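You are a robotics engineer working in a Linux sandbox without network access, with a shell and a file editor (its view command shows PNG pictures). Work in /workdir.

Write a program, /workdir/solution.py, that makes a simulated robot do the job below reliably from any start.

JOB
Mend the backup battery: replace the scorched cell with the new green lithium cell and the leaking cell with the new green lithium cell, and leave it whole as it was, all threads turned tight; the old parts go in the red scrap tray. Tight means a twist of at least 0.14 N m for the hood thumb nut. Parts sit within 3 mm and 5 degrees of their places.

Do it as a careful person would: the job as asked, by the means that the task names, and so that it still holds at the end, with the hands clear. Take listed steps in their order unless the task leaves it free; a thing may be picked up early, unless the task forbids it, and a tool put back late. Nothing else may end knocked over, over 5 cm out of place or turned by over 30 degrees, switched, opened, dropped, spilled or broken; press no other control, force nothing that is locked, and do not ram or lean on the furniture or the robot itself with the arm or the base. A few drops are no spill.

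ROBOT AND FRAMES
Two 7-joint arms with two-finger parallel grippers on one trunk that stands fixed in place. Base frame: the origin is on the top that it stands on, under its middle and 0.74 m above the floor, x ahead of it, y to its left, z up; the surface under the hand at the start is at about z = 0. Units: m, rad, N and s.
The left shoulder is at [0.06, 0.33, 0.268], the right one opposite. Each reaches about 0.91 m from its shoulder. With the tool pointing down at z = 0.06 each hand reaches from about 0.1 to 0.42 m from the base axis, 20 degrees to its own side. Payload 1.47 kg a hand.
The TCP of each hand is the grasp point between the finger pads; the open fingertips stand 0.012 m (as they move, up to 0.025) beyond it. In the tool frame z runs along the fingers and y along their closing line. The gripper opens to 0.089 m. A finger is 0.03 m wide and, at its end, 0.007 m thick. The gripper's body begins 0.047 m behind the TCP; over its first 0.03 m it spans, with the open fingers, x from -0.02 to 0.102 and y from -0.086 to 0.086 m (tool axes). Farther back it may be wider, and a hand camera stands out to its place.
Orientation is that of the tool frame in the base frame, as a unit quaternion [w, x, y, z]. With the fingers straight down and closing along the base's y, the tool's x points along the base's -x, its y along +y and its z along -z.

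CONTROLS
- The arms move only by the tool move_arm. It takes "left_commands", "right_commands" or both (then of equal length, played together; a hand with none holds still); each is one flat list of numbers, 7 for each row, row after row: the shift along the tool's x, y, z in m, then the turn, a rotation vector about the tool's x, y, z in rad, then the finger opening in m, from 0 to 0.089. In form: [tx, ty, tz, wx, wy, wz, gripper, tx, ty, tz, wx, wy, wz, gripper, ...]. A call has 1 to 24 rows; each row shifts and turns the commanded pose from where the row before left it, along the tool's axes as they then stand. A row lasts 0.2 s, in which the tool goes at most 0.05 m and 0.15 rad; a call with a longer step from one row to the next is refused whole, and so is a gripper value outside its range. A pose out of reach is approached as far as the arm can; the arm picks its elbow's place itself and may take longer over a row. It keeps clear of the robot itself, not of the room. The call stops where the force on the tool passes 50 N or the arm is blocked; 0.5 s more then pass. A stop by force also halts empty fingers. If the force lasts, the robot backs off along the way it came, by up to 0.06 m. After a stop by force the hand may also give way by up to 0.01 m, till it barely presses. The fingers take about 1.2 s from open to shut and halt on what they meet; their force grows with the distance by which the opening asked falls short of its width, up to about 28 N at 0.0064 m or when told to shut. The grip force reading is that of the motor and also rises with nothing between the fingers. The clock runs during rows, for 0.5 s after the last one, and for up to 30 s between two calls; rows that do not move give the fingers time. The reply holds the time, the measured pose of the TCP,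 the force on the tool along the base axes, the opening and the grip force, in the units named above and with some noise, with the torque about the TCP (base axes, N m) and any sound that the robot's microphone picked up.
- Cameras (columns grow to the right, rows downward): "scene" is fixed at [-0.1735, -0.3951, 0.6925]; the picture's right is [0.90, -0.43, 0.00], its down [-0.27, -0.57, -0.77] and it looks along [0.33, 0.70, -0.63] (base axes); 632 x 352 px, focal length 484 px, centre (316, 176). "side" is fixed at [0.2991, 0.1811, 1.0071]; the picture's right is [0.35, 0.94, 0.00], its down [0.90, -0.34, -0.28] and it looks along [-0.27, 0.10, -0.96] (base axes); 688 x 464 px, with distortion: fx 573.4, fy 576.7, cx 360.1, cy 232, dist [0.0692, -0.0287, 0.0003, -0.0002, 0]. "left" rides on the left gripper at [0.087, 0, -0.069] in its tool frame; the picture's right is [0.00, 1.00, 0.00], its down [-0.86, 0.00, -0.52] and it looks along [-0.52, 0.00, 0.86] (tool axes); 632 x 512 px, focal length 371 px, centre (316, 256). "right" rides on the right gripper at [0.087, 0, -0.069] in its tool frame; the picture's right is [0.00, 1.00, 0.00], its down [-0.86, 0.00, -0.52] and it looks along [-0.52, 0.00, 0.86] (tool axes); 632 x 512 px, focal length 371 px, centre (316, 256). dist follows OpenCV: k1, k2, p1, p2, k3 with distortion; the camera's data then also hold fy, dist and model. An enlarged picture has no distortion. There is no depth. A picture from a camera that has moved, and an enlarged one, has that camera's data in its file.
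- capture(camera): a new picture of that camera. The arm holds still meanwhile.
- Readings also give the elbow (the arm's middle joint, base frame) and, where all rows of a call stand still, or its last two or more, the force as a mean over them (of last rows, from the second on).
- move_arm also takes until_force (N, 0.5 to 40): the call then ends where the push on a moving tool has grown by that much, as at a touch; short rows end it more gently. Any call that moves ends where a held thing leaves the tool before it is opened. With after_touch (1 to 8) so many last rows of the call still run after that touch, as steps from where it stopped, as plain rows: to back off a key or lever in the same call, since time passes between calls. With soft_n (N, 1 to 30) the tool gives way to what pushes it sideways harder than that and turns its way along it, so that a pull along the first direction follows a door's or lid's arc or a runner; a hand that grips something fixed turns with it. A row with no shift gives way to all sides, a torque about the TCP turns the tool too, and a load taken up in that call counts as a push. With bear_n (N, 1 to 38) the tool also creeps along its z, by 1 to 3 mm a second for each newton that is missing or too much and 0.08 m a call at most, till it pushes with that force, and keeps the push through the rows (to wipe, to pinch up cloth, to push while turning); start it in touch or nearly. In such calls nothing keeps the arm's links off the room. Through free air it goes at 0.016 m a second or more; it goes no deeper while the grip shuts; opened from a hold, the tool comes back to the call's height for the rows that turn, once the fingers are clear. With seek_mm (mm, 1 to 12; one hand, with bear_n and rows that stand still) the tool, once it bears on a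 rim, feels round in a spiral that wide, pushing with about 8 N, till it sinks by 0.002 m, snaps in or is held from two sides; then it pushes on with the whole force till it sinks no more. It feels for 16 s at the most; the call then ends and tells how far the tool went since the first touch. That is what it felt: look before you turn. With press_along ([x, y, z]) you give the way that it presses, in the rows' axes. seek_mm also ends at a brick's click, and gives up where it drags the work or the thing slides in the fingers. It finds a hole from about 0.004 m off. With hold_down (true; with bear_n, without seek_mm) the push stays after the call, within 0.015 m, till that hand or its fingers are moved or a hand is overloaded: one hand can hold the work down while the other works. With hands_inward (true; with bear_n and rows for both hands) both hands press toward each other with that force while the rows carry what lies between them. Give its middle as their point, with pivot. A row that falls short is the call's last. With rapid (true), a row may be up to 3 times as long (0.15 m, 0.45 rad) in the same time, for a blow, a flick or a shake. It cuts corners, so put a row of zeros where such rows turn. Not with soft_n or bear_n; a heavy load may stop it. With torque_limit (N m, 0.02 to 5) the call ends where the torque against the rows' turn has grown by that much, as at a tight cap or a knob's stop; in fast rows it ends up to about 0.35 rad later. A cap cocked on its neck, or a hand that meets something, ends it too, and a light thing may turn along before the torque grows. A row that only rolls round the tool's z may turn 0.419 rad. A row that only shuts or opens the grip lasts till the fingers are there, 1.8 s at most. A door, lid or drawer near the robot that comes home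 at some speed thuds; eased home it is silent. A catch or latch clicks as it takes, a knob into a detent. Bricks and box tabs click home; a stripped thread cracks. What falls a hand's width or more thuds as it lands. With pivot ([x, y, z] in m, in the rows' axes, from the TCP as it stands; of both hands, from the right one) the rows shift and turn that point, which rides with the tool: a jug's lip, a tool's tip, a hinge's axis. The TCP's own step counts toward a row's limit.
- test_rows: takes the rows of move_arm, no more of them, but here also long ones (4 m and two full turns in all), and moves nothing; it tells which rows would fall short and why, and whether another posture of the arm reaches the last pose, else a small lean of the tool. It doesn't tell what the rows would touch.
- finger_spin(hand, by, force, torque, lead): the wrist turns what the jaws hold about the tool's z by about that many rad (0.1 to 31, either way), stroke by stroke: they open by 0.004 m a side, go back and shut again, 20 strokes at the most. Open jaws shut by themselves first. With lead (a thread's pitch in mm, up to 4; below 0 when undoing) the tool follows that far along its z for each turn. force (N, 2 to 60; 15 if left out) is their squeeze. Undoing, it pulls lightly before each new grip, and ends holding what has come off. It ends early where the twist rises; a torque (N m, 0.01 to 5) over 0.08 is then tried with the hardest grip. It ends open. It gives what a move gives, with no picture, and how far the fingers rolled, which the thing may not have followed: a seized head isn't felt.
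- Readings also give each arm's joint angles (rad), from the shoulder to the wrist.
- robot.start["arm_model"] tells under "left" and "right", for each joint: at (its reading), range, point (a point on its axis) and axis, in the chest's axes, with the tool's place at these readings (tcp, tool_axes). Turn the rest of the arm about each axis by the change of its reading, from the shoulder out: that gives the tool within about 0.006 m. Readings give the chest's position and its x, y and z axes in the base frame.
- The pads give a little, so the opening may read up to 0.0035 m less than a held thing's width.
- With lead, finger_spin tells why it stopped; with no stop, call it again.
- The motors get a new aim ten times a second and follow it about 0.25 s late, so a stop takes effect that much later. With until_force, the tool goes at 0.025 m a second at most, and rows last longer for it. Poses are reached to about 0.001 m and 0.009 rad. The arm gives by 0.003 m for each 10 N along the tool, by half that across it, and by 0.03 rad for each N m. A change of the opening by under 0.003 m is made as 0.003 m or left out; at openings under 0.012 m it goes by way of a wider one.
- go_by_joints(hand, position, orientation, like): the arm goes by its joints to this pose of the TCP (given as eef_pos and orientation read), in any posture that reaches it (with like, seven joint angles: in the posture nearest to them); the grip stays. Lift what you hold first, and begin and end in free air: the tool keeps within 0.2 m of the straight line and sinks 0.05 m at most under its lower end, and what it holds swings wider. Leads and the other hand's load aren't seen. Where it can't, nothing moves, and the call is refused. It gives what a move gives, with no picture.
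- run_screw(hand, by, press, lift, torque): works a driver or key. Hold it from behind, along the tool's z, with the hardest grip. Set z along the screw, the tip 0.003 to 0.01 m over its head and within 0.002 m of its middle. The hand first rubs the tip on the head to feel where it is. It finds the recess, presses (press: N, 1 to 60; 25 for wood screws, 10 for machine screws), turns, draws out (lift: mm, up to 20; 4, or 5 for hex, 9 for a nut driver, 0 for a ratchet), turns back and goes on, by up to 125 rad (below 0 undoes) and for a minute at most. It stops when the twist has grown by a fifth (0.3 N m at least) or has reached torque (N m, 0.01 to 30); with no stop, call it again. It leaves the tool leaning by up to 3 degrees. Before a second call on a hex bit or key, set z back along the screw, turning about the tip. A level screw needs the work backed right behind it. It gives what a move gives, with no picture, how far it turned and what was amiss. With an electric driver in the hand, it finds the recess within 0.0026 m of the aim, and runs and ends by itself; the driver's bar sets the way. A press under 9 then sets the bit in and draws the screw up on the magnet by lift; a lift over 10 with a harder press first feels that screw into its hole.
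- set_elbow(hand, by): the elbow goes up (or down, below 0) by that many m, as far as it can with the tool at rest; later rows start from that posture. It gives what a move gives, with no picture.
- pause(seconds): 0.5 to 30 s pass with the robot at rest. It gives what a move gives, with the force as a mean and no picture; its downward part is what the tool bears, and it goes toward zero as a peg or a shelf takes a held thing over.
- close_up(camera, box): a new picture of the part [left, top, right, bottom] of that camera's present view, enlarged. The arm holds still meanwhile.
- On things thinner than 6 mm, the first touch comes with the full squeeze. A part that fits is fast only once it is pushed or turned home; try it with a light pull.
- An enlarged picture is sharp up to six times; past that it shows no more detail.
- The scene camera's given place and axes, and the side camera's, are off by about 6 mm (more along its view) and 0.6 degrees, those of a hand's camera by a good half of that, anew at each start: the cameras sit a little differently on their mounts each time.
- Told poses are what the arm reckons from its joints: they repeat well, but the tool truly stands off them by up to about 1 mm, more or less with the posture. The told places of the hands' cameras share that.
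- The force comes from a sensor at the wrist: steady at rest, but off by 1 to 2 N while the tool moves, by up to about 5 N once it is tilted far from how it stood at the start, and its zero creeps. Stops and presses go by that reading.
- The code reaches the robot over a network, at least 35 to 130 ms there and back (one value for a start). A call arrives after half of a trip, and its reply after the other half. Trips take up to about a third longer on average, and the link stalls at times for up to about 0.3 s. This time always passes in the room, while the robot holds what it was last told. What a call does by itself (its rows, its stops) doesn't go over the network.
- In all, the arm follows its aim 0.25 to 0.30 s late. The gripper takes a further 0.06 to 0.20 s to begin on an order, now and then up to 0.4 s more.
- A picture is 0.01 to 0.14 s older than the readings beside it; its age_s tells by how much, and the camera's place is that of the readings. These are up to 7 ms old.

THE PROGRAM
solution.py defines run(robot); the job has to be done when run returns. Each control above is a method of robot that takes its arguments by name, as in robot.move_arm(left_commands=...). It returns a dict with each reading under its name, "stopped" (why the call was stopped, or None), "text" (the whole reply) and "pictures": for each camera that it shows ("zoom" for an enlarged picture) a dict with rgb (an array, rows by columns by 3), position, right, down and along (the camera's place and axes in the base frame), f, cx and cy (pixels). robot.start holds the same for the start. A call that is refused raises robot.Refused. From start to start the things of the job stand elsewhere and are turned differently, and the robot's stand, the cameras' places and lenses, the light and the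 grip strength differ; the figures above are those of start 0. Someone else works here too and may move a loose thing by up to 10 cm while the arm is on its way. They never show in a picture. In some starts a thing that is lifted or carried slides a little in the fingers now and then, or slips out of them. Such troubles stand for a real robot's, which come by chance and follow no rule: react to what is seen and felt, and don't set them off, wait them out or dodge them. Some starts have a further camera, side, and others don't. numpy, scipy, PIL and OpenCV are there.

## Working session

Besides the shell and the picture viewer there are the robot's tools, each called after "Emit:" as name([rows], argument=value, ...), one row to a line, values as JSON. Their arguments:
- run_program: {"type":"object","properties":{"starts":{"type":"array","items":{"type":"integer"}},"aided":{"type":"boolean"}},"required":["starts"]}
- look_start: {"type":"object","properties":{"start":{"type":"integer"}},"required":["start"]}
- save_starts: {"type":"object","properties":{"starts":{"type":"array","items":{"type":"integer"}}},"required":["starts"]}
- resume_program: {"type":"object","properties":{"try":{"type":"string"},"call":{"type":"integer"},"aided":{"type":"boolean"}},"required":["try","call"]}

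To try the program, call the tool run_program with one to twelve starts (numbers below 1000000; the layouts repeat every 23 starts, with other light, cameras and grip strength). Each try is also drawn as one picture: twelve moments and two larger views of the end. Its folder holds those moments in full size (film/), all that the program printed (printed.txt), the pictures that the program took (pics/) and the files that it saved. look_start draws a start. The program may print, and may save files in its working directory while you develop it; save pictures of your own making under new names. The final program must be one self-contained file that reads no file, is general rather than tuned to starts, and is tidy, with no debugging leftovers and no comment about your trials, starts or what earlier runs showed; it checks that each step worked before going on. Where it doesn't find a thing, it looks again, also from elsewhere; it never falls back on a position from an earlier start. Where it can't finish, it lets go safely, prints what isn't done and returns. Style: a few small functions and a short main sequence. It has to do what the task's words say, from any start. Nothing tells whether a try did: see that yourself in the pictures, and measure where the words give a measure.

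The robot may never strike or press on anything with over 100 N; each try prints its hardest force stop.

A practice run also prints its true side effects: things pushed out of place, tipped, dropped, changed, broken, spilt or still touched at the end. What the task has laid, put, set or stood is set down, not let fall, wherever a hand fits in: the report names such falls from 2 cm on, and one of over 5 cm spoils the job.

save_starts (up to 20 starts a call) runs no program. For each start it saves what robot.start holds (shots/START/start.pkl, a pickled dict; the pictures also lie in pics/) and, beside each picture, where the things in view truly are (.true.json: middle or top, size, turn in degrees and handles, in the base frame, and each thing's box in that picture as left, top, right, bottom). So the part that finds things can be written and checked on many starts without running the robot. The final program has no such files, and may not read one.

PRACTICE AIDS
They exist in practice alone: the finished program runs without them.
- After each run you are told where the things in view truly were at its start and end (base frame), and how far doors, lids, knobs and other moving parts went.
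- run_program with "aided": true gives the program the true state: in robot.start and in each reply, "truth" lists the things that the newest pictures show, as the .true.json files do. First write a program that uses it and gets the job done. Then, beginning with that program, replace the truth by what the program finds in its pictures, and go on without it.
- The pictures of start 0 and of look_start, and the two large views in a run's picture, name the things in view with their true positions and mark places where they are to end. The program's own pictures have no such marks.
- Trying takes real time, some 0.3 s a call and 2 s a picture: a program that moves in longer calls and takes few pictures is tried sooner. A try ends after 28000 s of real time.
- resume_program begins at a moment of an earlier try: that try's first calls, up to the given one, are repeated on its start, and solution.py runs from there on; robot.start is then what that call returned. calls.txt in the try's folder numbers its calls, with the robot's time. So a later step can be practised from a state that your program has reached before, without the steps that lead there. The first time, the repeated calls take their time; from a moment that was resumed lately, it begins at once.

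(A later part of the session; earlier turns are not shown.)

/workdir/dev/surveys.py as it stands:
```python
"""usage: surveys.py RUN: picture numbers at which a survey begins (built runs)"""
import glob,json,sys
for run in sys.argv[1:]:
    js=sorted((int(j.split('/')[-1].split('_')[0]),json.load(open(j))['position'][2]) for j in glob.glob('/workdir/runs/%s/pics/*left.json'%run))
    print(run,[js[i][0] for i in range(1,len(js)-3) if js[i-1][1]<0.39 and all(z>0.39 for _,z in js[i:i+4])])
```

```bash
cd /workdir; cat src/c_room.py
```

```text
# The parts, each in its own frame: origin in the middle of its top, x along its length.
STUD, NUT_TOP, SOCKETS, PITCH, THREAD = 0.074, 0.107, (-0.045, -0.015, 0.015, 0.045), 0.0008, 0.005
COLLAR = beneath(circle(0.0058, -0.013))
NUT = np.vstack([circle(0.0109, count=32), circle(0.0024, count=32), circle(0.007, colour="brass", count=12),
                 bands(0.0109, [0, -0.009], count=24), bands(0.0105, [-0.0045], "brass"), walls(0.0109, 0, -0.009),
                 beneath(circle(0.0109, -0.009, count=32), circle(0.0058, -0.013, count=12), circle(0.0024, -0.013, count=32),
                         circle(0.0085, -0.009, "brass", count=12))])
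HOOD = np.vstack([rectangle(0.176, 0.052), pair(circle(0.003, count=10), STUD), rectangle(0.168, 0.044, colour="grey"),
                  beneath(rectangle(0.176, 0.052, -0.023), pair(circle(0.003, -0.002, count=10), STUD),
                          rectangle(0.14, 0.02, -0.002, "grey"))])
BOARD = np.vstack([rectangle(0.168, 0.038), pair(circle(0.005, 0.0144, count=16), STUD),
                   rectangle(0.16, 0.032, colour="red"), circle(0.006, 0.012, "dark", count=8),
                   beneath(rectangle(0.168, 0.038, -0.0016), rectangle(0.16, 0.032, -0.0016, "red"),
                           *(pair(circle(0.004, -0.002, count=12), x) for x in SOCKETS[2:]))])
CELL_TOP = np.vstack([circle(0.0072, -0.0006), circle(0.0036, count=12)])
CELL = np.vstack([CELL_TOP, walls(0.0092, -0.001, -0.065), bands(0.0092, [-0.0008, -0.065])])
PLUS_END = np.vstack([bands(0.0092, [-0.003, -0.0085]), bands(0.0092, [-0.0018], "green"), bands(0.0092, [-0.0058], "black")])
NEW_CELL = np.vstack([CELL, PLUS_END, bands(0.0092, [-0.012, -0.028, -0.044, -0.061], "green")])
OLD_CELL = np.vstack([CELL, circle(0.0082, -0.0008, "green", count=12), bands(0.0092, [-0.053, -0.061], "green"),
                      bands(0.0092, [-0.005, -0.02, -0.04], "stain")])
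BASE = np.vstack([rectangle(0.176, 0.064, 0.008), rectangle(0.168, 0.058, 0.008, "dark")])
STUDS = pair(np.vstack([walls(0.0025, NUT_TOP, 0.095), circle(0.0023, NUT_TOP, count=10)]), STUD)
TRAY = np.vstack([rectangle(0.11, 0.13), rectangle(0.09, 0.11, -0.01, "red")])
HOLDER = np.vstack([rectangle(0.1, 0.06, -0.014), pair(circle(0.0125, count=16), 0.024), rectangle(0.09, 0.03, -0.014, "dark")])
TERMINAL = np.vstack([face(0.015, 0.034, "green", shift()),
                      *(moved(circle(0.0018, count=6), 0, y, 0) for y in np.arange(-2.5, 3) * 0.005),
                      *(face(height, width, "green", side @ shift(x, 0, z) @ turn(y=np.pi / 2)) for side in spins(shift(), 2)
                        for height, width, x, z in ((0.014, 0.034, 0.0075, -0.007), (0.008, 0.032, 0.004, -0.018)))])


def block(length, width, bottom, top=0.0):
    return box((-length / 2, -width / 2, bottom), (length / 2, width / 2, top), 0.004)


# kind: marks, body, height of the grip, width between the fingers, depth to which it is threaded on or in
KINDS = {
    "nut": (NUT, [block(0.02, 0.02, -0.013)], 0.0005, 0.022, 0.008),
    "hood": (HOOD, [block(0.176, 0.052, -0.023)], -0.009, 0.052, 0.016),
    "board": (BOARD, [block(0.168, 0.038, -0.003), block(0.16, 0.02, 0, 0.015)], 0.0135, 0.022, 0.031),
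    "new cell": (NEW_CELL, [block(0.016, 0.016, -0.065)], -0.011, 0.0184, 0.017),
    "old cell": (OLD_CELL, [block(0.016, 0.016, -0.065)], -0.011, 0.0184, 0.017),
    "battery": (BASE, [block(0.176, 0.064, 0, 0.008), block(0.12, 0.028, 0, 0.027), STUDS[:, :3]], 0.085, 0.052, 0),
    "terminal": (TERMINAL, [block(0.015, 0.034, -0.022)], -0.002, 0.034, 0),
    "tray": (TRAY, [block(0.11, 0.13, -0.026, -0.022), TRAY[TRAY[:, 10] < 0, :3]], 0, 0, 0),
    "holder": (HOLDER, [block(0.1, 0.06, -0.02, -0.014), block(0.072, 0.024, -0.02)], 0, 0, 0),
}


class Part:
    """A thing of the job. Its seat is its pose in the battery, if it has one."""

    def __init__(self, kind, seat=None):
        self.kind, self.seat, self.mounted, self.lost = kind, seat, seat is not None, False
        self.pose = self.last = None
        self.marks, body, self.hold, self.width, self.entry = KINDS[kind]
        self.body = np.vstack(body)
        self.low, self.high = self.body.min(0), self.body.max(0)
        self.shape = kind.split()[-1]
        self.round, self.cell = self.shape in ("nut", "cell"), self.shape == "cell"
        self.long, self.small = kind in ("hood", "board"), self.round or kind == "terminal"
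        self.centre, self.upright = (self.low + self.high) / 2, shift(z=-self.low[2])
        self.axis = np.eye(3)[np.argmax((self.high - self.low)[:2])]
        self.flipped = shift(z=self.high[2]) @ turn(y=np.pi)
        self.lying = shift(-self.centre[2], 0, self.width / 2 if self.round else self.high[0]) @ turn(y=np.pi / 2)
        self.rests = [self.upright] + {"cell": [shift(z=0.071), self.lying, self.lying], "nut": [self.lying, self.flipped],
                                       "terminal": [self.lying]}.get(self.shape, [self.flipped] * self.long)

    def lose(self):
        self.pose, self.last, self.lost = None, self.pose, True

    def fallen(self):
        return self.lost and (self.long or self.small) and not self.mounted

    def middle(self, pose):
        return apply(pose, self.centre)

    def span(self, grip):
        """The width between the fingers in this grip: a part may also be held by its ends, its edges or a spacer."""
        size = self.high - self.low
        if abs(grip[1, 2]) > 0.7:
            return size[2]
        if grip[2, 2] > 0 and not self.round:
            return size[1]
        return 0.01 if self.kind == "board" and abs(inv(grip)[0, 3]) > 0.05 else self.width

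    def tool_at(self, pose, grip):
        """The tool's pose with the part held there, raised a little if the hand would touch the bench."""
        tool = pose @ inv(grip)
        lowest = (tool[..., 2, :3] @ hand_corners(self.span(grip)).T).min(-1) + tool[..., 2, 3]
        tool[..., 2, 3] += np.clip(0.002 - lowest, 0, 0.017)
        return tool

    def covers(self, points, margin=0.0):
        inside = apply(inv(self.pose), points)
        return ((inside > self.low - margin) & (inside < self.high + margin)).all(-1)

    def spread(self, pose, sideways, upward, turning):
        """The search range in the part's own axes, for a part that rests on something level."""
        level = abs(pose[2, :3])
        return np.r_[sideways + level * (upward - sideways), level * turning * (not self.round or level[2] < 0.5)]

    def tumbled(self, views, pose):
        """A part that fell may lie at a slant or the other way up; takes such a pose where it fits clearly better."""
        def refit(guess, spread):
            found, quality = fit(marks, views, guess, spread, 2000)
            note("   tumbled?", quality, found[:3, 2], apply(found, marks[:, :3])[:, 2].min() * 1000)
            if self.kind == "nut":
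                quality += 0.2 * score(moved(COLLAR, *-self.centre), views, found[None])[0]
            return found, quality + 20 * min(0, apply(found, marks[:, :3])[:, 2].min() + 0.001)

        marks, slant = moved(self.marks, *-self.centre), 0.5 if self.cell or self.long else 1.6
        pose, best = pose @ shift(*self.centre), -1
        for flip in (0,) if self.cell else (0, np.pi):
            level = refit(pose @ turn(*self.axis * flip), self.spread(pose, 0.006, 0.014, 0.1))
            for (other, quality), gain in ((level, 0), (refit(level[0], (0.006, 0.006, 0.006, slant, slant, 0.1)), 0.04)):
                if quality > best + gain + 0.008 * flip:
                    pose, best = other, quality
        return pose @ shift(*-self.centre), best


def grow(image, size):
    return cv2.dilate(image, cv2.getStructuringElement(cv2.MORPH_ELLIPSE, (2 * round(size) + 1,) * 2))


class Room:
    """Heights over the bench: space is free wherever a camera has seen bare wood through it, or low blue cloth."""
    CORNER, STEP, SHAPE, TALL = np.array([-0.1, -0.5]), 0.004, (190, 310), 0.3
    GRID = np.stack(np.indices(SHAPE), -1) * STEP + CORNER

    def __init__(self, views):
        self.heights, self.soft = np.full(self.SHAPE, self.TALL, np.float32), np.zeros(self.SHAPE, bool)
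        for view in views:
            ground = cv2.morphologyEx(np.dstack([view.shows("wood"), view.shows("blue")]), cv2.MORPH_OPEN, np.ones((5, 5)))
            for z in np.arange(0, min(self.TALL, view.told[2, 3] - 0.05), 0.008):
                pixels = view.project(np.dstack([self.GRID, np.full(self.SHAPE, z)])).astype(np.float32)
                wood, cloth = np.moveaxis(cv2.remap(ground, pixels, None, cv2.INTER_NEAREST) > 0, 2, 0)
                self.heights[(wood | cloth & (z > 0.045)) & (self.heights > z)] = z
                self.soft |= cloth & (0 < z < 0.02)
        self.heights = cv2.morphologyEx(self.heights, cv2.MORPH_CLOSE, np.ones((3, 3)))
        column = radius(self.GRID) < 0.085
        self.heights[column] = np.minimum(self.heights[column], 0.012)
        self.heights[-4:] = self.heights[radius(self.GRID, MAST) < 0.03] = 1.0

    def cells(self, points):
        index = np.round((points[..., :2] - self.CORNER) / self.STEP).astype(int).clip(0, np.subtract(self.SHAPE, 1))
        return index[..., 0], index[..., 1]

    def stamp(self, points, heights):
        np.maximum.at(heights, self.cells(points), points[:, 2])
        return heights

    def footprint(self, points, margin):
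        return grow(self.stamp(points + (0, 0, 1), 0 * self.heights), margin / self.STEP) > 0

    def agreement(self, points, known, least):
        """Near 1 where these points fill a bump of the map that has bare wood or known parts round it."""
        around = self.footprint(points, 0.012) & ~self.footprint(points, 0.004)
        bare = (self.heights == 0) | self.footprint(known, 0.008)
        return (grow(self.heights, 2)[self.cells(points)] > 0).mean() * (least + (1 - least) * bare[around].mean())

    def guesses(self, part, count):
        """Random resting poses of a part on the bumps of the map, most of them near where it was last."""
        places = self.GRID[(self.heights > 0) & (self.heights < 0.2) & (radius(self.GRID) < 0.62)]
        odds = 1 / (0.01 + radius(places, part.last[:2, 3]) ** 2) ** 1.5 if part.last is not None else np.ones(len(places))
        poses = np.tile(np.eye(4), (count, 1, 1))
        poses[:, :3, :3] = Rotation.from_rotvec(np.outer(rng.uniform(0, 2 * np.pi, count), UP)).as_matrix()
        poses[:, :2, 3] = rng.choice(places, count, p=odds / odds.sum()) + rng.uniform(-0.002, 0.002, (count, 2))
        return poses @ rng.choice(part.rests if part.lost or part.cell else [part.upright], count)

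    def search(self, part, marks, views, earlier, possible):
        """Likely poses of a part on the bench, best first; a fallen part may also lie on something or lean on it."""
        poses = self.guesses(part, 120000 if part.small else 60000)
        if part.fallen():
            raised, leaning = self.guesses(part, 80000), self.guesses(part, 120000 if part.long else 40000)
            raised[:, 2, 3] += rng.uniform(0, self.heights[self.cells(raised[:, :3, 3])])
            slants, props = rng.uniform(-0.7, 0.7, (len(leaning), 3)), rng.uniform(part.low, part.high, (len(leaning), 1, 3))
            leaning[:, :3, :3] = leaning[:, :3, :3] @ Rotation.from_rotvec(slants * (1, 1, 0)).as_matrix()
            leaning[:, :3, 3] -= (leaning[:, :3, :3] * props).sum(2)
            leaning[:, 2, 3] = -(leaning[:, 2, :3] @ box(part.low, part.high, 1).T).min(1)
            poses = np.vstack([poses, raised, leaning])
        poses, colours = poses[possible(part, poses)], marks[marks[:, 10] >= 0]
        poses = poses[best_of(colours[::len(colours) // 24], views, poses, 4000, earlier)]
        seeds = []
        for pose in poses[best_of(marks, views, poses, 1000, earlier)]:
            if len(seeds) < 10 and all(norm(pose[:3, 3] - seed[:3, 3]) > 0.015 for seed in seeds):
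                seeds.append(pose)
        return seeds


class Bench:
    """What is known of the things on the bench."""

    def __init__(self):
        self.battery, self.tray, self.holder, self.terminal = map(Part, ("battery", "tray", "holder", "terminal"))
        self.nuts = [Part("nut", shift(x, 0, NUT_TOP)) for x in (-STUD, STUD)]
        self.hood, self.board = Part("hood", shift(z=0.094)), Part("board", shift(z=0.0766))
        self.cells = [Part("old cell", shift(x, 0, 0.075)) for x in SOCKETS]
        self.spares = [Part("new cell"), Part("new cell")]
        self.parts = [self.battery, self.tray, self.holder, self.hood, self.board, *self.nuts, *self.spares, *self.cells]
        self.room = self.home = self.first_views = None

    def others(self, part):
        """The parts of known place, without this one and what is mounted on it."""
        return [other for other in self.parts
                if other.pose is not None and other is not part and not (other.mounted and part is self.battery)]

    def bodies(self, without):
        return np.vstack([np.zeros((1, 3)), *(apply(part.pose, part.body) for part in self.others(without))])

    def heights(self, without, margin=0.0):
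        return grow(self.room.stamp(self.bodies(without), self.room.heights.copy()), margin / Room.STEP)

    def marks(self, part):
        if part is not self.battery:
            return part.marks
        nuts = [nut for nut in self.nuts if nut.mounted]
        covers = [cover for cover in (self.hood, self.board) if cover.mounted][:1]
        cells = [cell for cell in self.cells + self.spares if cell.mounted and not covers]
        return np.vstack([BASE, *[STUDS] * (2 - len(nuts)), *(moved(top.marks, *top.seat[:3, 3]) for top in nuts + covers),
                          *(moved(CELL_TOP, *cell.seat[:3, 3]) for cell in cells)])

    def update(self, part, pose):
        part.pose = pose
        for other in self.parts:
            if other.mounted and part is self.battery:
                other.pose = pose @ other.seat

    def overlap(self, points, poses, margin, without):
        """How far the points would have to rise to be clear, at each of these poses."""
        heights, placed = self.heights(without, margin), (apply(pose, points) for pose in poses)
        return np.array([(heights[self.room.cells(there)] - there[:, 2]).max() for there in placed])

    def fits(self, part, pose):
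        """Whether a part has the bench to itself at that pose, also with the battery back in its place."""
        points, taken = apply(pose, part.body), self.heights(part, 0.008) > 0
        if self.home is not None:
            taken |= self.room.footprint(apply(self.home, self.battery.body), 0.012)
        return not taken[self.room.cells(points)].any()

    def free_poses(self, part, rest, grip):
        """Poses of a held part on the bare bench, the near, roomy and handy ones first; after a mishap the order varies."""
        if not -0.35 > (rest @ inv(grip))[2, 2] or abs((rest @ inv(grip))[2, 1]) > 0.1:
            return []
        bare = self.heights(part) == 0
        for lying in (other for other in self.others(part) if other.pose[2, 2] < 0.7):
            bare &= ~self.room.footprint(apply(lying.pose, lying.body), 0.03)
        clear = cv2.distanceTransform(np.uint8(bare), cv2.DIST_L2, 3) * Room.STEP
        spots = Room.GRID[::3, ::3][(clear[::3, ::3] > 0.03) & (abs(radius(Room.GRID[::3, ::3]) - 0.33) < 0.13)]
        poses = np.array([shift(*spot) @ frame @ rest for frame in spins(turn(z=yaw_of(part.pose)), 16) for spot in spots])
        outline = box(part.low, part.high, 0.02) @ poses[:, :3, :3].swapaxes(1, 2) + poses[:, None, :3, 3]
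        room = clear[self.room.cells(outline)].min(1)
        places, near = poses[:, :3, 3], part.pose[:2, 3] + rng.uniform(-0.12, 0.12, 2) * part.lost
        cramped = np.maximum(abs(radius(places) - 0.31) - 0.07, 0) + np.maximum(ROOMY - radius(places, MAST), 0)
        roll = awkwardness(poses @ inv(grip))
        cost = radius(places, near) - 5 * np.minimum(room, 0.04) + 0.03 * roll + 2 * cramped
        return [poses[i] for i in np.argsort(cost) if room[i] > 0.012 and roll[i] < MOST_ROLL]

    def confirm(self, part, views, least, reach=0.008):
        """Refines a part's pose; tells whether it is still about where it was."""
        spread = part.spread(part.pose, reach, 0.002 if len(views) > 1 else 0.0005, 12 * reach)
        pose, quality = fit(self.marks(part), views, part.pose, spread)
        if quality < 0.65 and part.long and not part.mounted:
            slid = fit(part.marks, views, pose, spread * (13, 0.5, 1, 0.3, 0.3, 0.3), 2000)
            pose, quality = slid if slid[1] > quality + 0.05 else (pose, quality)
        part.lost |= bool(0.3 < quality < 0.5 and part.entry and not part.cell and not part.mounted)
        if len(views) > 1 and part.fallen():
            pose, quality = part.tumbled(views, pose)
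        if part.kind == "new cell" and pose[2, 2] < 0.5 and len(views) > 1:
            other = pose @ shift(z=-0.0325) @ turn(x=np.pi) @ shift(z=0.0325)
            other = fit(part.marks, views, other, part.spread(other, 0.012, 0.002, 0.1))[0]
            here, there = score(PLUS_END, views, np.array([pose, other]))
            note("polarity", here, there)
            pose = other if there > max(here, 0.3) else pose
        note("confirm", part.kind, quality, (pose - part.pose)[:3, 3] * 1000, pose[:3, 3], np.degrees(yaw_of(pose)))
        if not part.small and not part.mounted and radius(pose[:3, 3], part.pose[:2, 3]) > 0.003:
            least += 0.17
        if quality > least:
            self.update(part, pose)
        return quality > least

    def possible(self, part, poses):
        """Which of these poses keep the part's core out of the other parts; a fallen part may lie in or on the wider ones."""
        core = part.centre + np.outer((-0.022, 0, 0.022) if part.cell else 0, UP)
        core = core @ poses[:, :3, :3].swapaxes(1, 2) + poses[:, None, :3, 3]
        inside = np.zeros(core.shape[:2], bool)
        for other in self.others(part):
            if other.small or not (other is self.holder or part.fallen()):
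                inside |= other.covers(core, 0.003 + 0.004 * part.lost + 0.009 * (other.kind == part.kind == "nut"))
            elif other is self.battery and part.cell:
                floor = self.room.stamp(apply(other.pose, other.body), 0 * self.room.heights)
                inside |= core[..., 2] < floor[self.room.cells(core)] + 0.004
        return ~inside.any(1)

    def find(self, part, views, earlier, least):
        """Searches the bench for a part; with earlier views, only among what has changed since."""
        def merit(pose):
            agreement = self.room.agreement(apply(pose, part.body), known, 1 if earlier else 0.1 + 0.3 * part.lost)
            return novelty(marks, views, earlier, pose[None])[0] * agreement * self.possible(part, pose[None])[0]

        marks, reach, known = self.marks(part), 0.01 if part.small else 0.016, self.bodies(part)
        leaning = np.array([0.035, 0, 0.01, 0.4, 0.2, 0]) * (part.fallen() and part.long)
        poses = [fit(marks, views, seed, np.maximum(part.spread(seed, reach, 0.003, 0.3), leaning), 300)[0]
                 for seed in self.room.search(part, marks, views, earlier, self.possible)]
        pose = max(poses, key=merit, default=None)
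        note("find", part.kind, *["(%.0f %.0f %.0f up%.1f: %.2f)" % (*part.middle(p) * 1000, p[2, 2], merit(p)) for p in sorted(poses, key=merit)[::-1]])
        if poses and merit(pose) > least:
            reverse = part.last is not None and (pose[:3, :3] @ part.axis) @ (part.last[:3, :3] @ part.axis) < 0
            self.update(part, pose @ turn(z=np.pi * reverse))
            if not self.confirm(part, views, 0.28) and part.fallen():
                part.pose = None

    def check(self, part, views):
        """Refines the pose of a part from close views; it has to be where it is expected."""
        if not views or (part.mounted and not self.confirm(self.battery, views, 0.25)):
            raise Trouble("the battery is not where it was")
        if not self.confirm(part, views, 0.25 if part is self.battery else 0.33):
            part.mounted = False
            raise Trouble(f"the {part.kind} is not where it should be")

    def seated(self, part):
        return part.mounted and norm((part.pose - self.battery.pose @ part.seat)[:3, 3]) < 0.003

    def check_seat(self, part, views):
        """Looks whether a part that seems loose sits on the battery after all."""
        seat = self.battery.pose @ part.seat
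        pose, quality = fit(part.marks, views, seat, part.spread(seat, 0.006, 0.006, 0.05))
        note("in seat?", part.kind, quality, (pose - seat)[:3, 3] * 1000)
        if quality > 0.4:
            part.pose, part.mounted = pose, True

    def take_stock(self, views, parts):
        """Maps the bench anew and finds those of the parts that are loose."""
        self.room = Room(views)
        for part in parts:
            if part.seat is not None and not part.mounted and self.battery.pose is not None:
                self.check_seat(part, views)
        loose = [part for part in parts if not part.mounted]
        for part in loose:
            if part.pose is not None and not self.confirm(part, views, 0.42 if part.fallen() else 0.33):
                part.lose()
        for part in loose:
            plain = 0.2 if part is self.battery else 0.28 + part.lost * (0.05 if part.small else 0.14)
            for earlier, least in [(self.first_views, 0.17)] * (part.lost and part is not self.terminal) + [((), plain)]:
                if part.pose is None:
                    self.find(part, views, earlier, least)
            if self.battery.pose is None:
                raise Trouble("the battery is not to be seen")
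        for part in filter(Part.fallen, self.others(None)):
            near = self.room.soft & self.room.footprint(apply(part.pose, part.body), 0.04)
            self.room.heights[near] = np.minimum(self.room.heights[near], 0.001)
        self.room.heights[self.room.footprint(self.bodies(None), 0.012)] = 0
        self.first_views = self.first_views or views[:10]
```

```bash
cd /workdir; python3 dev/surveys.py 080_start213; python3 dev/surveys.py 080_start220; cat dev/raw.py; cat dev/offline.py; ls dev
```

```text
080_start213 [102, 1123]
080_start220 [869, 927, 986, 1045, 1102, 1162, 1221, 1535]
import glob,json,sys,numpy as np,cv2
run,a,b=sys.argv[1],int(sys.argv[2]),int(sys.argv[3]); pt=np.array([float(v) for v in sys.argv[4].split(',')]) if len(sys.argv)>4 else None
zmax=float(sys.argv[5]) if len(sys.argv)>5 else 0.36
js=sorted((int(j.split('/')[-1].split('_')[0]),j) for j in glob.glob('/workdir/runs/%s/pics/*left.json'%run))
tiles=[]
for n,j in js:
    d=json.load(open(j)); p=np.array(d['position'])
    if a<=n<=b and p[2]<zmax:
        im=cv2.imread(j[:-4]+'png')
        im=cv2.resize(im,(316,256),interpolation=cv2.INTER_AREA)
        cv2.putText(im,'%d (%.2f %.2f %.2f)'%(n,*p),(3,14),0,0.45,(0,255,255),1)
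        tiles.append(im)
tiles=tiles[:20]; print(len(tiles))
while len(tiles)%4: tiles.append(tiles[0]*0)
cv2.imwrite('/tmp/m.png',np.vstack([np.hstack(tiles[i:i+4]) for i in range(0,len(tiles),4)]))
import glob,json,sys,numpy as np,cv2,types
def code(note=lambda *a,**k:None):
    G={'note':note,'__name__':'job'}; exec('\n'.join(open(f).read() for f in sorted(glob.glob('/workdir/src/*.py'))),G); return G
def pics(run,a,b):
    out=[]
    for n,j in sorted((int(j.split('/')[-1].split('_')[0]),j) for j in glob.glob('/workdir/runs/%s/pics/*left.json'%run)):
        if a<=n<=b:
            d=json.load(open(j)); d['rgb']=cv2.imread(j[:-4]+'png')[...,::-1].copy(); d['n']=n; out.append(d)
    return out
def hidden(G,d,opening=0.089):
    cam=G['shift'](*d['position']); cam[:3,:3]=np.c_[d['right'],d['down'],d['along']]
    m=G['shift'](0.087,0,-0.069); m[:3,:3]=np.c_[(0,1,0),(-0.855,0,-0.5187),(-0.5187,0,0.855)]
    return [G['apply'](cam@G['inv'](m),p) for p in G['finger_boxes'](opening)]
def first(G,run):
    P=pics(run,1,75)[:16]; P=[(d,hidden(G,d)) for d in P]; wood=G['wood_colour'](P[:10])
    views=[G['View'](d,wood,h) for d,h in P]; b=G['Bench']()
    b.take_stock(views[:10],[b.battery]); nuts=sorted((n.pose[:3,3] for n in b.nuts),key=G['radius'],reverse=True)
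    b.update(b.battery,G['calibrate'](views,nuts)); b.check(b.battery,views[-3:]); b.take_stock(views,b.parts)
    return b,wood
def survey(G,b,wood,run,a,z):
    P=[d for d in pics(run,a,z) if d['position'][2]>0.39][:10]
    b.take_stock([G['View'](d,wood,hidden(G,d)) for d in P],b.parts); return [d['n'] for d in P]
__pycache__
brief.sh
build.py
endpics.py
ex.py
fake.py
grips.py
harness.py
header.txt
ik.py
knock.py
load.py
mont.py
near.py
offline.py
postures.py
pp.sh
probe_col.py
proxy.py
raw.py
refind.py
scramble.py
show.py
strip.py
stub.sh
sub.py
surveys.py
trouble.sh
vis.py
```

```bash
cd /workdir; cat src/d_work.py
```

```text
SURVEY = [(0.25, 0.52, -70), (0.30, 0.28, -90), (0.28, 0.05, -110), (0.30, -0.15, -180), (0.40, 0.02, -180),
          (0.45, 0.26, -180), (0.36, 0.50, -180), (0.29, 0.36, -260), (0.28, 0.12, -270), (0.26, -0.12, -270)]
PAD, SPARE, EYE = 0.014, 0.016, np.array([0.087, 0, -0.069])
# Grips of a small part that lies: the hand's yaw against its top end, the tilt, the distance from that end and an offset.
RAISING_GRIPS = {"cell": [(0, -0.96, 0.025, 0), (np.pi, 0.44, 0.025, 0), (0, -0.84, 0.015, 0), (np.pi, 0.44, 0.013, 0)],
                 "nut": [(0, -0.96, 0.0045, 0), (np.pi, 0.44, 0.0045, -0.008)],
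                 "terminal": [(0, -0.96, 0.007, 0), (0, -0.7, 0.007, 0), (np.pi, 0.44, 0.007, -0.004)]}


def lying_grasp(part, pose, yaw, tilt, along, offset, roll=0.0):
    tool = tool_pose(apply(pose, np.array([0, 0, -along])), np.arctan2(pose[1, 2], pose[0, 2]) + yaw, tilt)
    return part.tool_at(pose, inv(tool @ shift(offset, 0, -PAD)) @ pose @ turn(z=roll))


def lying_grasps(part, pose):
    """Grasps from which a small part can be stood up; then those that only bring it to a better place."""
    def strain(tool):
        off_middle, too_near = radius(tool[:3, 3], part.middle(pose)[:2]), max(0, 0.22 - radius(wrist(tool)))
        return tool[2, 2] + 5 * (off_middle + too_near) + 0.03 * awkwardness(tool) + abs(tool[2, 1])

    alongs, offsets = (np.arange(0.002, 0.065, 0.0075), [0]) if part.cell else ([0.0045], (0, 0.006, -0.006, 0.012, -0.012))
    sides = itertools.product((0, np.pi), (0, 0.13, -0.13, 0.28, -0.28, 0.44, -0.5), alongs, offsets, (0, 0.18, -0.18))
    ends = itertools.product((np.pi / 2, -np.pi / 2), (0, 0.14, -0.14, 0.28, -0.28, 0.44, -0.6, -0.8, -0.96),
                             [-part.centre[2]], (0, 0.01, -0.01))
    raising, sides, ends = ([lying_grasp(part, pose, *grip) for grip in grips]
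                            for grips in (RAISING_GRIPS[part.shape], sides, ends))
    return raising + sorted(sides, key=strain) + sorted(ends, key=strain)


def grasps(part, pose):
    """Tool poses that hold the part at that pose, the plainest first."""
    if part.small and abs(pose[2, 2]) < 0.97:
        return lying_grasps(part, pose)
    top, edge = pose @ shift(z=part.hold), 0.02 if part.kind == "battery" else 0.006
    ways = [(0, 0), (0, 1), (0, -1), (0.26, 0), (0.52, 0), (0.52, 1), (-0.52, -1), (-0.26, 0), (0.13, 0), (-0.13, 0)]
    if part.kind == "nut":
        ways += [*itertools.product((0, 0.13, -0.13), (2, -2)), (0.26, 2), (-0.26, -2), (0.52, 2)]
    if pose[2, 2] < 0:
        ways, top = [(-0.96, 0), (0.44, -1.3)] * part.small + ways, pose @ shift(z=max(part.low[2], -0.012)) @ turn(x=np.pi)
    groups = [spins(top, 24 if part.round and not (part.cell and part.mounted) else 2)]
    if part.kind == "board" and pose[2, 2] > 0:
        groups += [spins(top @ other, 2) for other in (shift(z=0.002) @ turn(z=np.pi / 2), shift(STUD), shift(-STUD))]
    elif part.long:
        groups += [spins(top @ shift(along), 2) for along in (0.035, -0.035, 0.07, -0.07)]
    corner = 0.012 * (part.kind == "board" and pose[2, 2] > 0)
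    holds = [tool_pose((0, 0, corner * abs(tilt)), 0, tilt) @ shift(off * edge, 0, -PAD) for tilt, off in ways]
    return [part.tool_at(pose, inv(tool) @ pose) for frames in groups for hold in holds
            for tool in sorted((frame @ hold for frame in frames), key=awkwardness)]


class Worker:
    """The left arm with its camera, at work on the bench."""

    def __init__(self, robot):
        self.robot, self.arm, self.right, self.bench = robot, Arm(robot, "left"), Arm(robot, "right"), Bench()
        self.held = self.grip = self.wood = self.free_force = None
        self.margin, self.beyond_reach = 0.004, []

    def load(self):
        return apply(self.grip, self.held.body) if self.held else np.zeros((0, 3))

    def hand(self):
        """Points on the hand, with the room that it needs to let go."""
        return hand_points(self.held.span(self.grip) + SPARE if self.held else self.arm.opening)

    def lack(self, poses):
        """How much higher the hand and its load have to be to pass at each of these poses; tall things are passed closely."""
        points = np.vstack([self.hand(), self.load()])
        wide, close = (self.bench.overlap(points, poses, margin, self.held) for margin in (0.024, 0.008))
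        return np.maximum(0, np.where(wide < Room.TALL, wide, close) + 0.012)

    def has_room(self, poses, part, margin):
        """Whether the hand fits at each of these poses, where the fingers may be round that part."""
        return (awkwardness(poses) < MOST_ROLL) & (self.bench.overlap(self.hand(), poses, margin, part) <= 0)

    def grazes_column(self, poses):
        """Whether the load would come too near the arm's column; the arm keeps only its hand clear of it."""
        load = self.load()
        gaps = [radius(apply(pose, load)).min(initial=1) for pose in (self.arm.aim, *poses)]
        return min(gaps) < min(0.068 if self.held is self.bench.battery else 0.085, gaps[0] - 0.003)

    def path(self, goal, part=None):
        """A clear way to the goal, or None; a load is carried as low as can be."""
        failed = any(abs(goal - pose).max() < 0.02 for pose in self.beyond_reach)
        if failed or not self.has_room(goal[None], part or self.held, self.margin)[0]:
            return None
        low, high = sorted((self.arm.aim[2, 3], goal[2, 3]))
        for height in (low, high) if self.held and high - low > 0.02 else (high,):
            level = route(self.arm.aim, goal, height)[:-1]
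            poses = [shift(z=lift) @ pose for lift, pose in zip(maximum_filter1d(self.lack(level), 3), level)] + [goal]
            if max(pose[2, 3] for pose in poses) < 0.45 and not self.grazes_column(poses) and self.arm.reaches(poses):
                return poses
        return None

    def check_hold(self):
        if self.arm.read("gripper_width") < 0.006:
            raise Trouble(f"the {self.held.kind} has left the fingers")

    def follow(self, poses, pace=None, **limits):
        stop = self.arm.move(poses, pace or (0.02 if self.held else 0.045), **limits)
        if self.held:
            self.bench.update(self.held, self.arm.pose() @ self.grip)
            self.check_hold()
        if stop == "out of reach":
            self.beyond_reach.append(poses[-1])
        if stop:
            raise Trouble(f"the arm stopped: {stop.split(';')[0]}")
        if len(poses) > 1:
            self.arm.straighten()

    def rise(self, height):
        """Goes straight up, or a little outward if the arm's column is in the way."""
        goal = shift(z=height) @ self.arm.aim
        blocked = radius(goal[:3, 3]) < 0.16 and not self.arm.reaches([goal])
        self.follow([outward(goal, 0.3 * height * blocked)], pace=0.01, until_force=12)

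    def approach(self, goal, part=None):
        poses = self.path(goal, part)
        if poses is None:
            raise Trouble("there is no clear way down")
        self.follow(poses[:-1])

    def descend(self, goal, part=None):
        self.approach(goal, part)
        if radius(goal[:3, 3]) < 0.195 and goal[2, 3] < 0.1 and goal[2, 2] < -0.99:
            self.arm.swing_aside()
        self.follow([goal], pace=0.01, until_force=4)
        self.free_force = self.arm.felt()
        note("   arrived", to_step(inv(goal) @ self.arm.pose()) * 1000)

    def picture(self, *hidden):
        fingers = finger_boxes(self.arm.read("gripper_width"))
        hidden = [apply(self.arm.pose(), points) for points in [*fingers, *hidden] if len(points)]
        return self.robot.capture(camera="left")["pictures"]["left"], hidden

    def view(self, *hidden):
        picture, hidden = self.picture(*hidden)
        return View(picture, self.wood, hidden)

    def views_from(self, spots, count):
        views = []
        for spot in spots:
            poses = self.path(spot) if len(views) < count else None
            if poses:
                self.follow(poses)
                views.append(self.view(self.load()))
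        return views

    def hidden(self, part, spot):
        """The share of a part that the fingers and their load would hide from the camera there."""
        rays = [points - EYE for points in (apply(inv(spot) @ part.pose, self.bench.marks(part)[:, :3]),
                                            np.vstack([*finger_boxes(self.arm.read("gripper_width")), self.load()]))]
        sights, blocked = (ray / norm(ray, axis=1, keepdims=True) for ray in rays)
        return np.mean((sights @ blocked.T).max(1) > np.cos(0.035))

    def locate(self, part, goal):
        """Looks at a part from two low places beside the goal and refines its pose."""
        asides = (0.09, 0.13, 0.06) if self.held and not self.held.small else (0.05, 0.1, 0.01)
        level = [goal @ shift(y=side * aside) for aside in asides for side in (1, -1)]
        if part.fallen():
            level = sorted(spins(tool_pose(part.middle(part.pose) + (0, 0, 0.02), 0), 5), key=awkwardness)[:4] + level
        spots = [(shift(z=lift + more) @ spot, lift + more + 0.045 * (i // 2)) for more in (0, 0.06)
                 for i, (spot, lift) in enumerate(zip(level, np.maximum(0.04, self.lack(level))))]
        spots.sort(key=lambda spot: spot[1] + 0.25 * self.hidden(part, spot[0]))
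        views = self.views_from([spot for spot, _ in spots], 2 + (len(level) > 6))
        self.bench.check(part, views)
        return views

    def survey(self):
        """Looks over the whole bench; the first time it also calibrates the camera."""
        self.arm.unfold()
        self.arm.fingers(WIDE)
        pictures = []
        for x, y, yaw in SURVEY + rng.uniform(-1, 1, (len(SURVEY), 3)) * (0.015, 0.015, 10):
            poses = route(self.arm.aim, tool_pose((x, y, HIGH), np.radians(yaw)), max(HIGH, self.arm.aim[2, 3]))
            if self.arm.reaches(poses):
                self.follow(poses)
                pictures.append(self.picture())
        self.wood = wood_colour(pictures)
        views = [View(picture, self.wood, hidden) for picture, hidden in pictures]
        if not View.calibrated:
            self.bench.take_stock(views, [self.bench.battery])
            nuts = sorted((nut.pose[:3, 3] for nut in self.bench.nuts), key=radius, reverse=True)
            views += self.views_from([tool_pose((*nut[:2], z), bearing(nut) - roll * np.pi / 2) for nut in nuts
                                      for z, roll in ((0.22, 3), (0.22, 2), (0.22, 1), (0.14, 1), (0.14, 2), (0.14, 3))], 6)
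            self.bench.update(self.bench.battery, calibrate(views, nuts))
            self.bench.check(self.bench.battery, views[-3:])
        self.bench.take_stock(views, self.bench.parts)

    def choose(self, part, wanted=lambda tool: True):
        """The first grasp of a part that is in reach, with the fingers set for it, narrowly if need be; or None."""
        if part.pose is None:
            raise Trouble(f"the {part.kind} is not to be seen")
        for (spare, self.margin), tool in itertools.product(((SPARE, 0.004), (SPARE / 2, 0.0)), grasps(part, part.pose)):
            self.arm.opening = part.span(inv(tool) @ part.pose) + spare
            if wanted(tool) and self.path(tool, part):
                self.arm.fingers(self.arm.opening)
                return tool
        return None

    def shut_on(self, part):
        if not -0.004 < self.arm.fingers(0.0) - part.span(inv(self.arm.aim) @ part.pose) < 0.002:
            part.lost = True
            raise Trouble(f"the fingers missed the {part.kind}")

    def take(self, part):
        """Shuts the fingers, which centres the part between them, and lifts it clear."""
        self.shut_on(part)
        self.held, self.grip = part, inv(self.arm.pose()) @ part.pose
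        if abs(self.grip[1, 2]) < 0.7:
            askew, step = np.arctan2(-self.grip[1, 0], self.grip[1, 1]), np.pi if part.round else np.pi / 2
            self.grip = self.grip @ turn(z=askew - step * round(askew / step))
        self.grip[1, 3] -= part.middle(self.grip)[1]
        if part.mounted:
            self.draw_out()
        else:
            self.rise(0.012)

    def draw_out(self):
        """Lifts the held part off the battery, unless it proves to be fast there."""
        part, low = self.held, self.arm.aim
        part.mounted = False
        self.rise(0.012 + part.entry)
        if (self.free_force - self.arm.felt())[2] > 2.5:
            self.follow([low], pace=0.002)
            self.held, part.mounted = None, True
            raise Trouble(f"the {part.kind} is fast on the battery")

    def reach(self, part, tool):
        """Brings the open fingers round a part and looks whether it is still there."""
        self.descend(tool, part)
        view, sight = self.view(), np.linspace(apply(tool, EYE), part.pose[:3, 3], 30)
        quality = fit(self.bench.marks(part), [view], part.pose, part.spread(part.pose, 0.002, 0.001, 0.02))[1]
        note("   between", quality)
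        in_view = part.mounted or not part.fallen() and self.bench.overlap(sight, [np.eye(4)], 0.004, part)[0] <= 0
        if quality < (0.28 if part.pose[2, 2] > 0.7 else 0.2) and in_view:
            raise Trouble(f"the {part.kind} is not between the fingers")
        return view

    def pick(self, part, wanted=lambda tool: True):
        def grasp():
            tool = self.choose(part, wanted)
            if tool is None:
                raise OutOfReach(f"the {part.kind} is out of reach")
            return tool

        views = self.locate(part, grasp())
        views.append(self.reach(part, grasp()))
        if part.fallen() and part.small and not part.cell:
            axis = part.pose[:3, 2]
            self.bench.check(part, views)
            if axis @ part.pose[:3, 2] < 0:
                self.rise(0.04)
                self.reach(part, grasp())
        self.take(part)

    def check_grip(self):
        """Looks whether the held part has slid along or down in the fingers, and allows for it."""
        tool, views, marks = self.arm.pose(), [self.view()], self.bench.marks(self.held)
        axes = abs(self.grip[:3, :3]).T
        fits = [fit(marks, views, tool @ self.grip, np.r_[axes @ (along, 0.0008, down), axes @ (0, 0.01, 0.005)], 1500)
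                for along, down in ((0.0015, 0.0015), (0.01 + self.held.high[0] / 2, 0.0015), (0.0015, 0.02))]
        pose, quality = max(fits, key=lambda found: found[1])
        note("   grip", self.held.kind, fits[0][1], quality, tool[:3, :3].T @ (pose - tool @ self.grip)[:3, 3] * 1000)
        slid = quality > max(fits[0][1] + 0.05, 0.3)
        if slid:
            self.grip = inv(tool) @ pose
            note("   SLID")
        return slid

    def lower(self, z, force):
        """Goes straight down towards that height until a touch; returns how far above it the hand is."""
        self.arm.move([shift(z=z - 0.01 - self.arm.aim[2, 3]) @ self.arm.aim], pace=0.002, until_force=force)
        self.check_hold()
        note("   lower", True, (self.arm.pose()[2, 3] - z) * 1000)
        return self.arm.pose()[2, 3] - z

    def let_go(self, rise=0.04):
        part, self.held = self.held, None
        self.arm.fingers(part.span(self.grip) + SPARE)
        self.rise(rise)

    def put(self, goal, seated=False):
        """Lowers the held part to the goal, feeling its way into a seat, lets go and looks at it."""
        part, tool = self.held, self.held.tool_at(goal, self.grip)
        slack = 0.0045 if seated else 0.022 if part.lost else 0.009
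        self.descend(shift(z=0.006 + part.entry if seated else 0.003 + slack) @ tool)
        short = self.lower(tool[2, 3], 4)
        for feel in (False, True, False, True):
            if seated and short > slack:
                if feel and self.check_grip():
                    tool = part.tool_at(goal, self.grip)
                elif feel:
                    self.arm.send([np.zeros(6)] * 3, 1.0, bear_n=5, seek_mm=3, press_along=(-self.arm.aim[2, :3]).tolist())
                short = self.lower(tool[2, 3], 6)
        if short > slack or seated and short < -slack:
            if seated:
                self.draw_out()
            raise Trouble(f"the {part.kind} does not come to rest where it should")
        landed = goal.copy()
        landed[:2, 3] = (self.arm.pose() @ self.grip)[:2, 3]
        self.bench.update(part, landed)
        part.mounted = seated
        self.let_go()
        if seated:
            self.locate(part, tool)
        else:
            self.bench.check(part, [self.view()])

    def options(self, goals, grips, margin):
        """Goals for the held part that are in reach with each of these grips; of the later ones few are tried."""
        goals = np.reshape(goals, (-1, 4, 4))
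        for grip in grips:
            goals = goals[self.has_room(self.held.tool_at(goals, grip), self.held, margin)]
        picks = {int(len(goals) ** power) - 1 for power in np.linspace(0, 1, 40)}
        return (goal for i, goal in enumerate(goals)
                if i in picks and all(self.path(self.held.tool_at(goal, grip)) for grip in grips))

    def reachable(self, *choices, margins=(0.004,)):
        """The first goal in reach, if need be from higher up. A choice holds goals, and grips that should follow."""
        for look_ahead in (True, True, False):
            for (goals, *later), margin in itertools.product(choices, margins):
                for goal in self.options(goals, [self.grip, *later * look_ahead], margin):
                    return goal
            self.arm.unfold()
        raise Trouble(f"there is no place for the {self.held.kind}")

    def park(self, wanted=lambda goal: True):
        """Sets the held part on a free spot: upright and open to a grip from above, or else ready to be turned further."""
        part = self.held
        self.check_grip()
        goals = list(filter(wanted, self.bench.free_poses(part, part.upright, self.grip)))
        choices = [[goals, inv(tool_pose((0, 0, part.hold + PAD), yaw_of(inv(self.grip))))], [goals]]
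        for rest in spins(part.lying, 2) * part.small + spins(part.flipped, 2) * (not part.cell):
            goals = self.bench.free_poses(part, rest, self.grip)
            for way in RAISING_GRIPS.get(part.shape, [])[:2]:
                later = inv(lying_grasp(part, rest, *way)) @ rest
                choices.append([[goal for goal in goals if radius(wrist(goal @ inv(later))) > 0.26], later])
            if part.long or rest[2, 2] > part.pose[2, 2] + 0.5:
                choices.append([goals])
        goal = self.reachable(*choices, margins=(0.012, 0.005))
        self.approach(part.tool_at(goal, self.grip))
        self.check_grip()
        self.put(goal)
```

```bash
cd /workdir; python3 dev/raw.py 080_start213 1100 1200 0,0,0 0.6; cp /tmp/m.png /tmp/m213.png; python3 dev/raw.py 080_start213 1 130 0,0,0 0.6; cp /tmp/m.png /tmp/m213a.png; python3 dev/raw.py 080_start220 820 1000 0,0,0 0.36; cp /tmp/m.png /tmp/m220.png
```

```text
20
20
13
```

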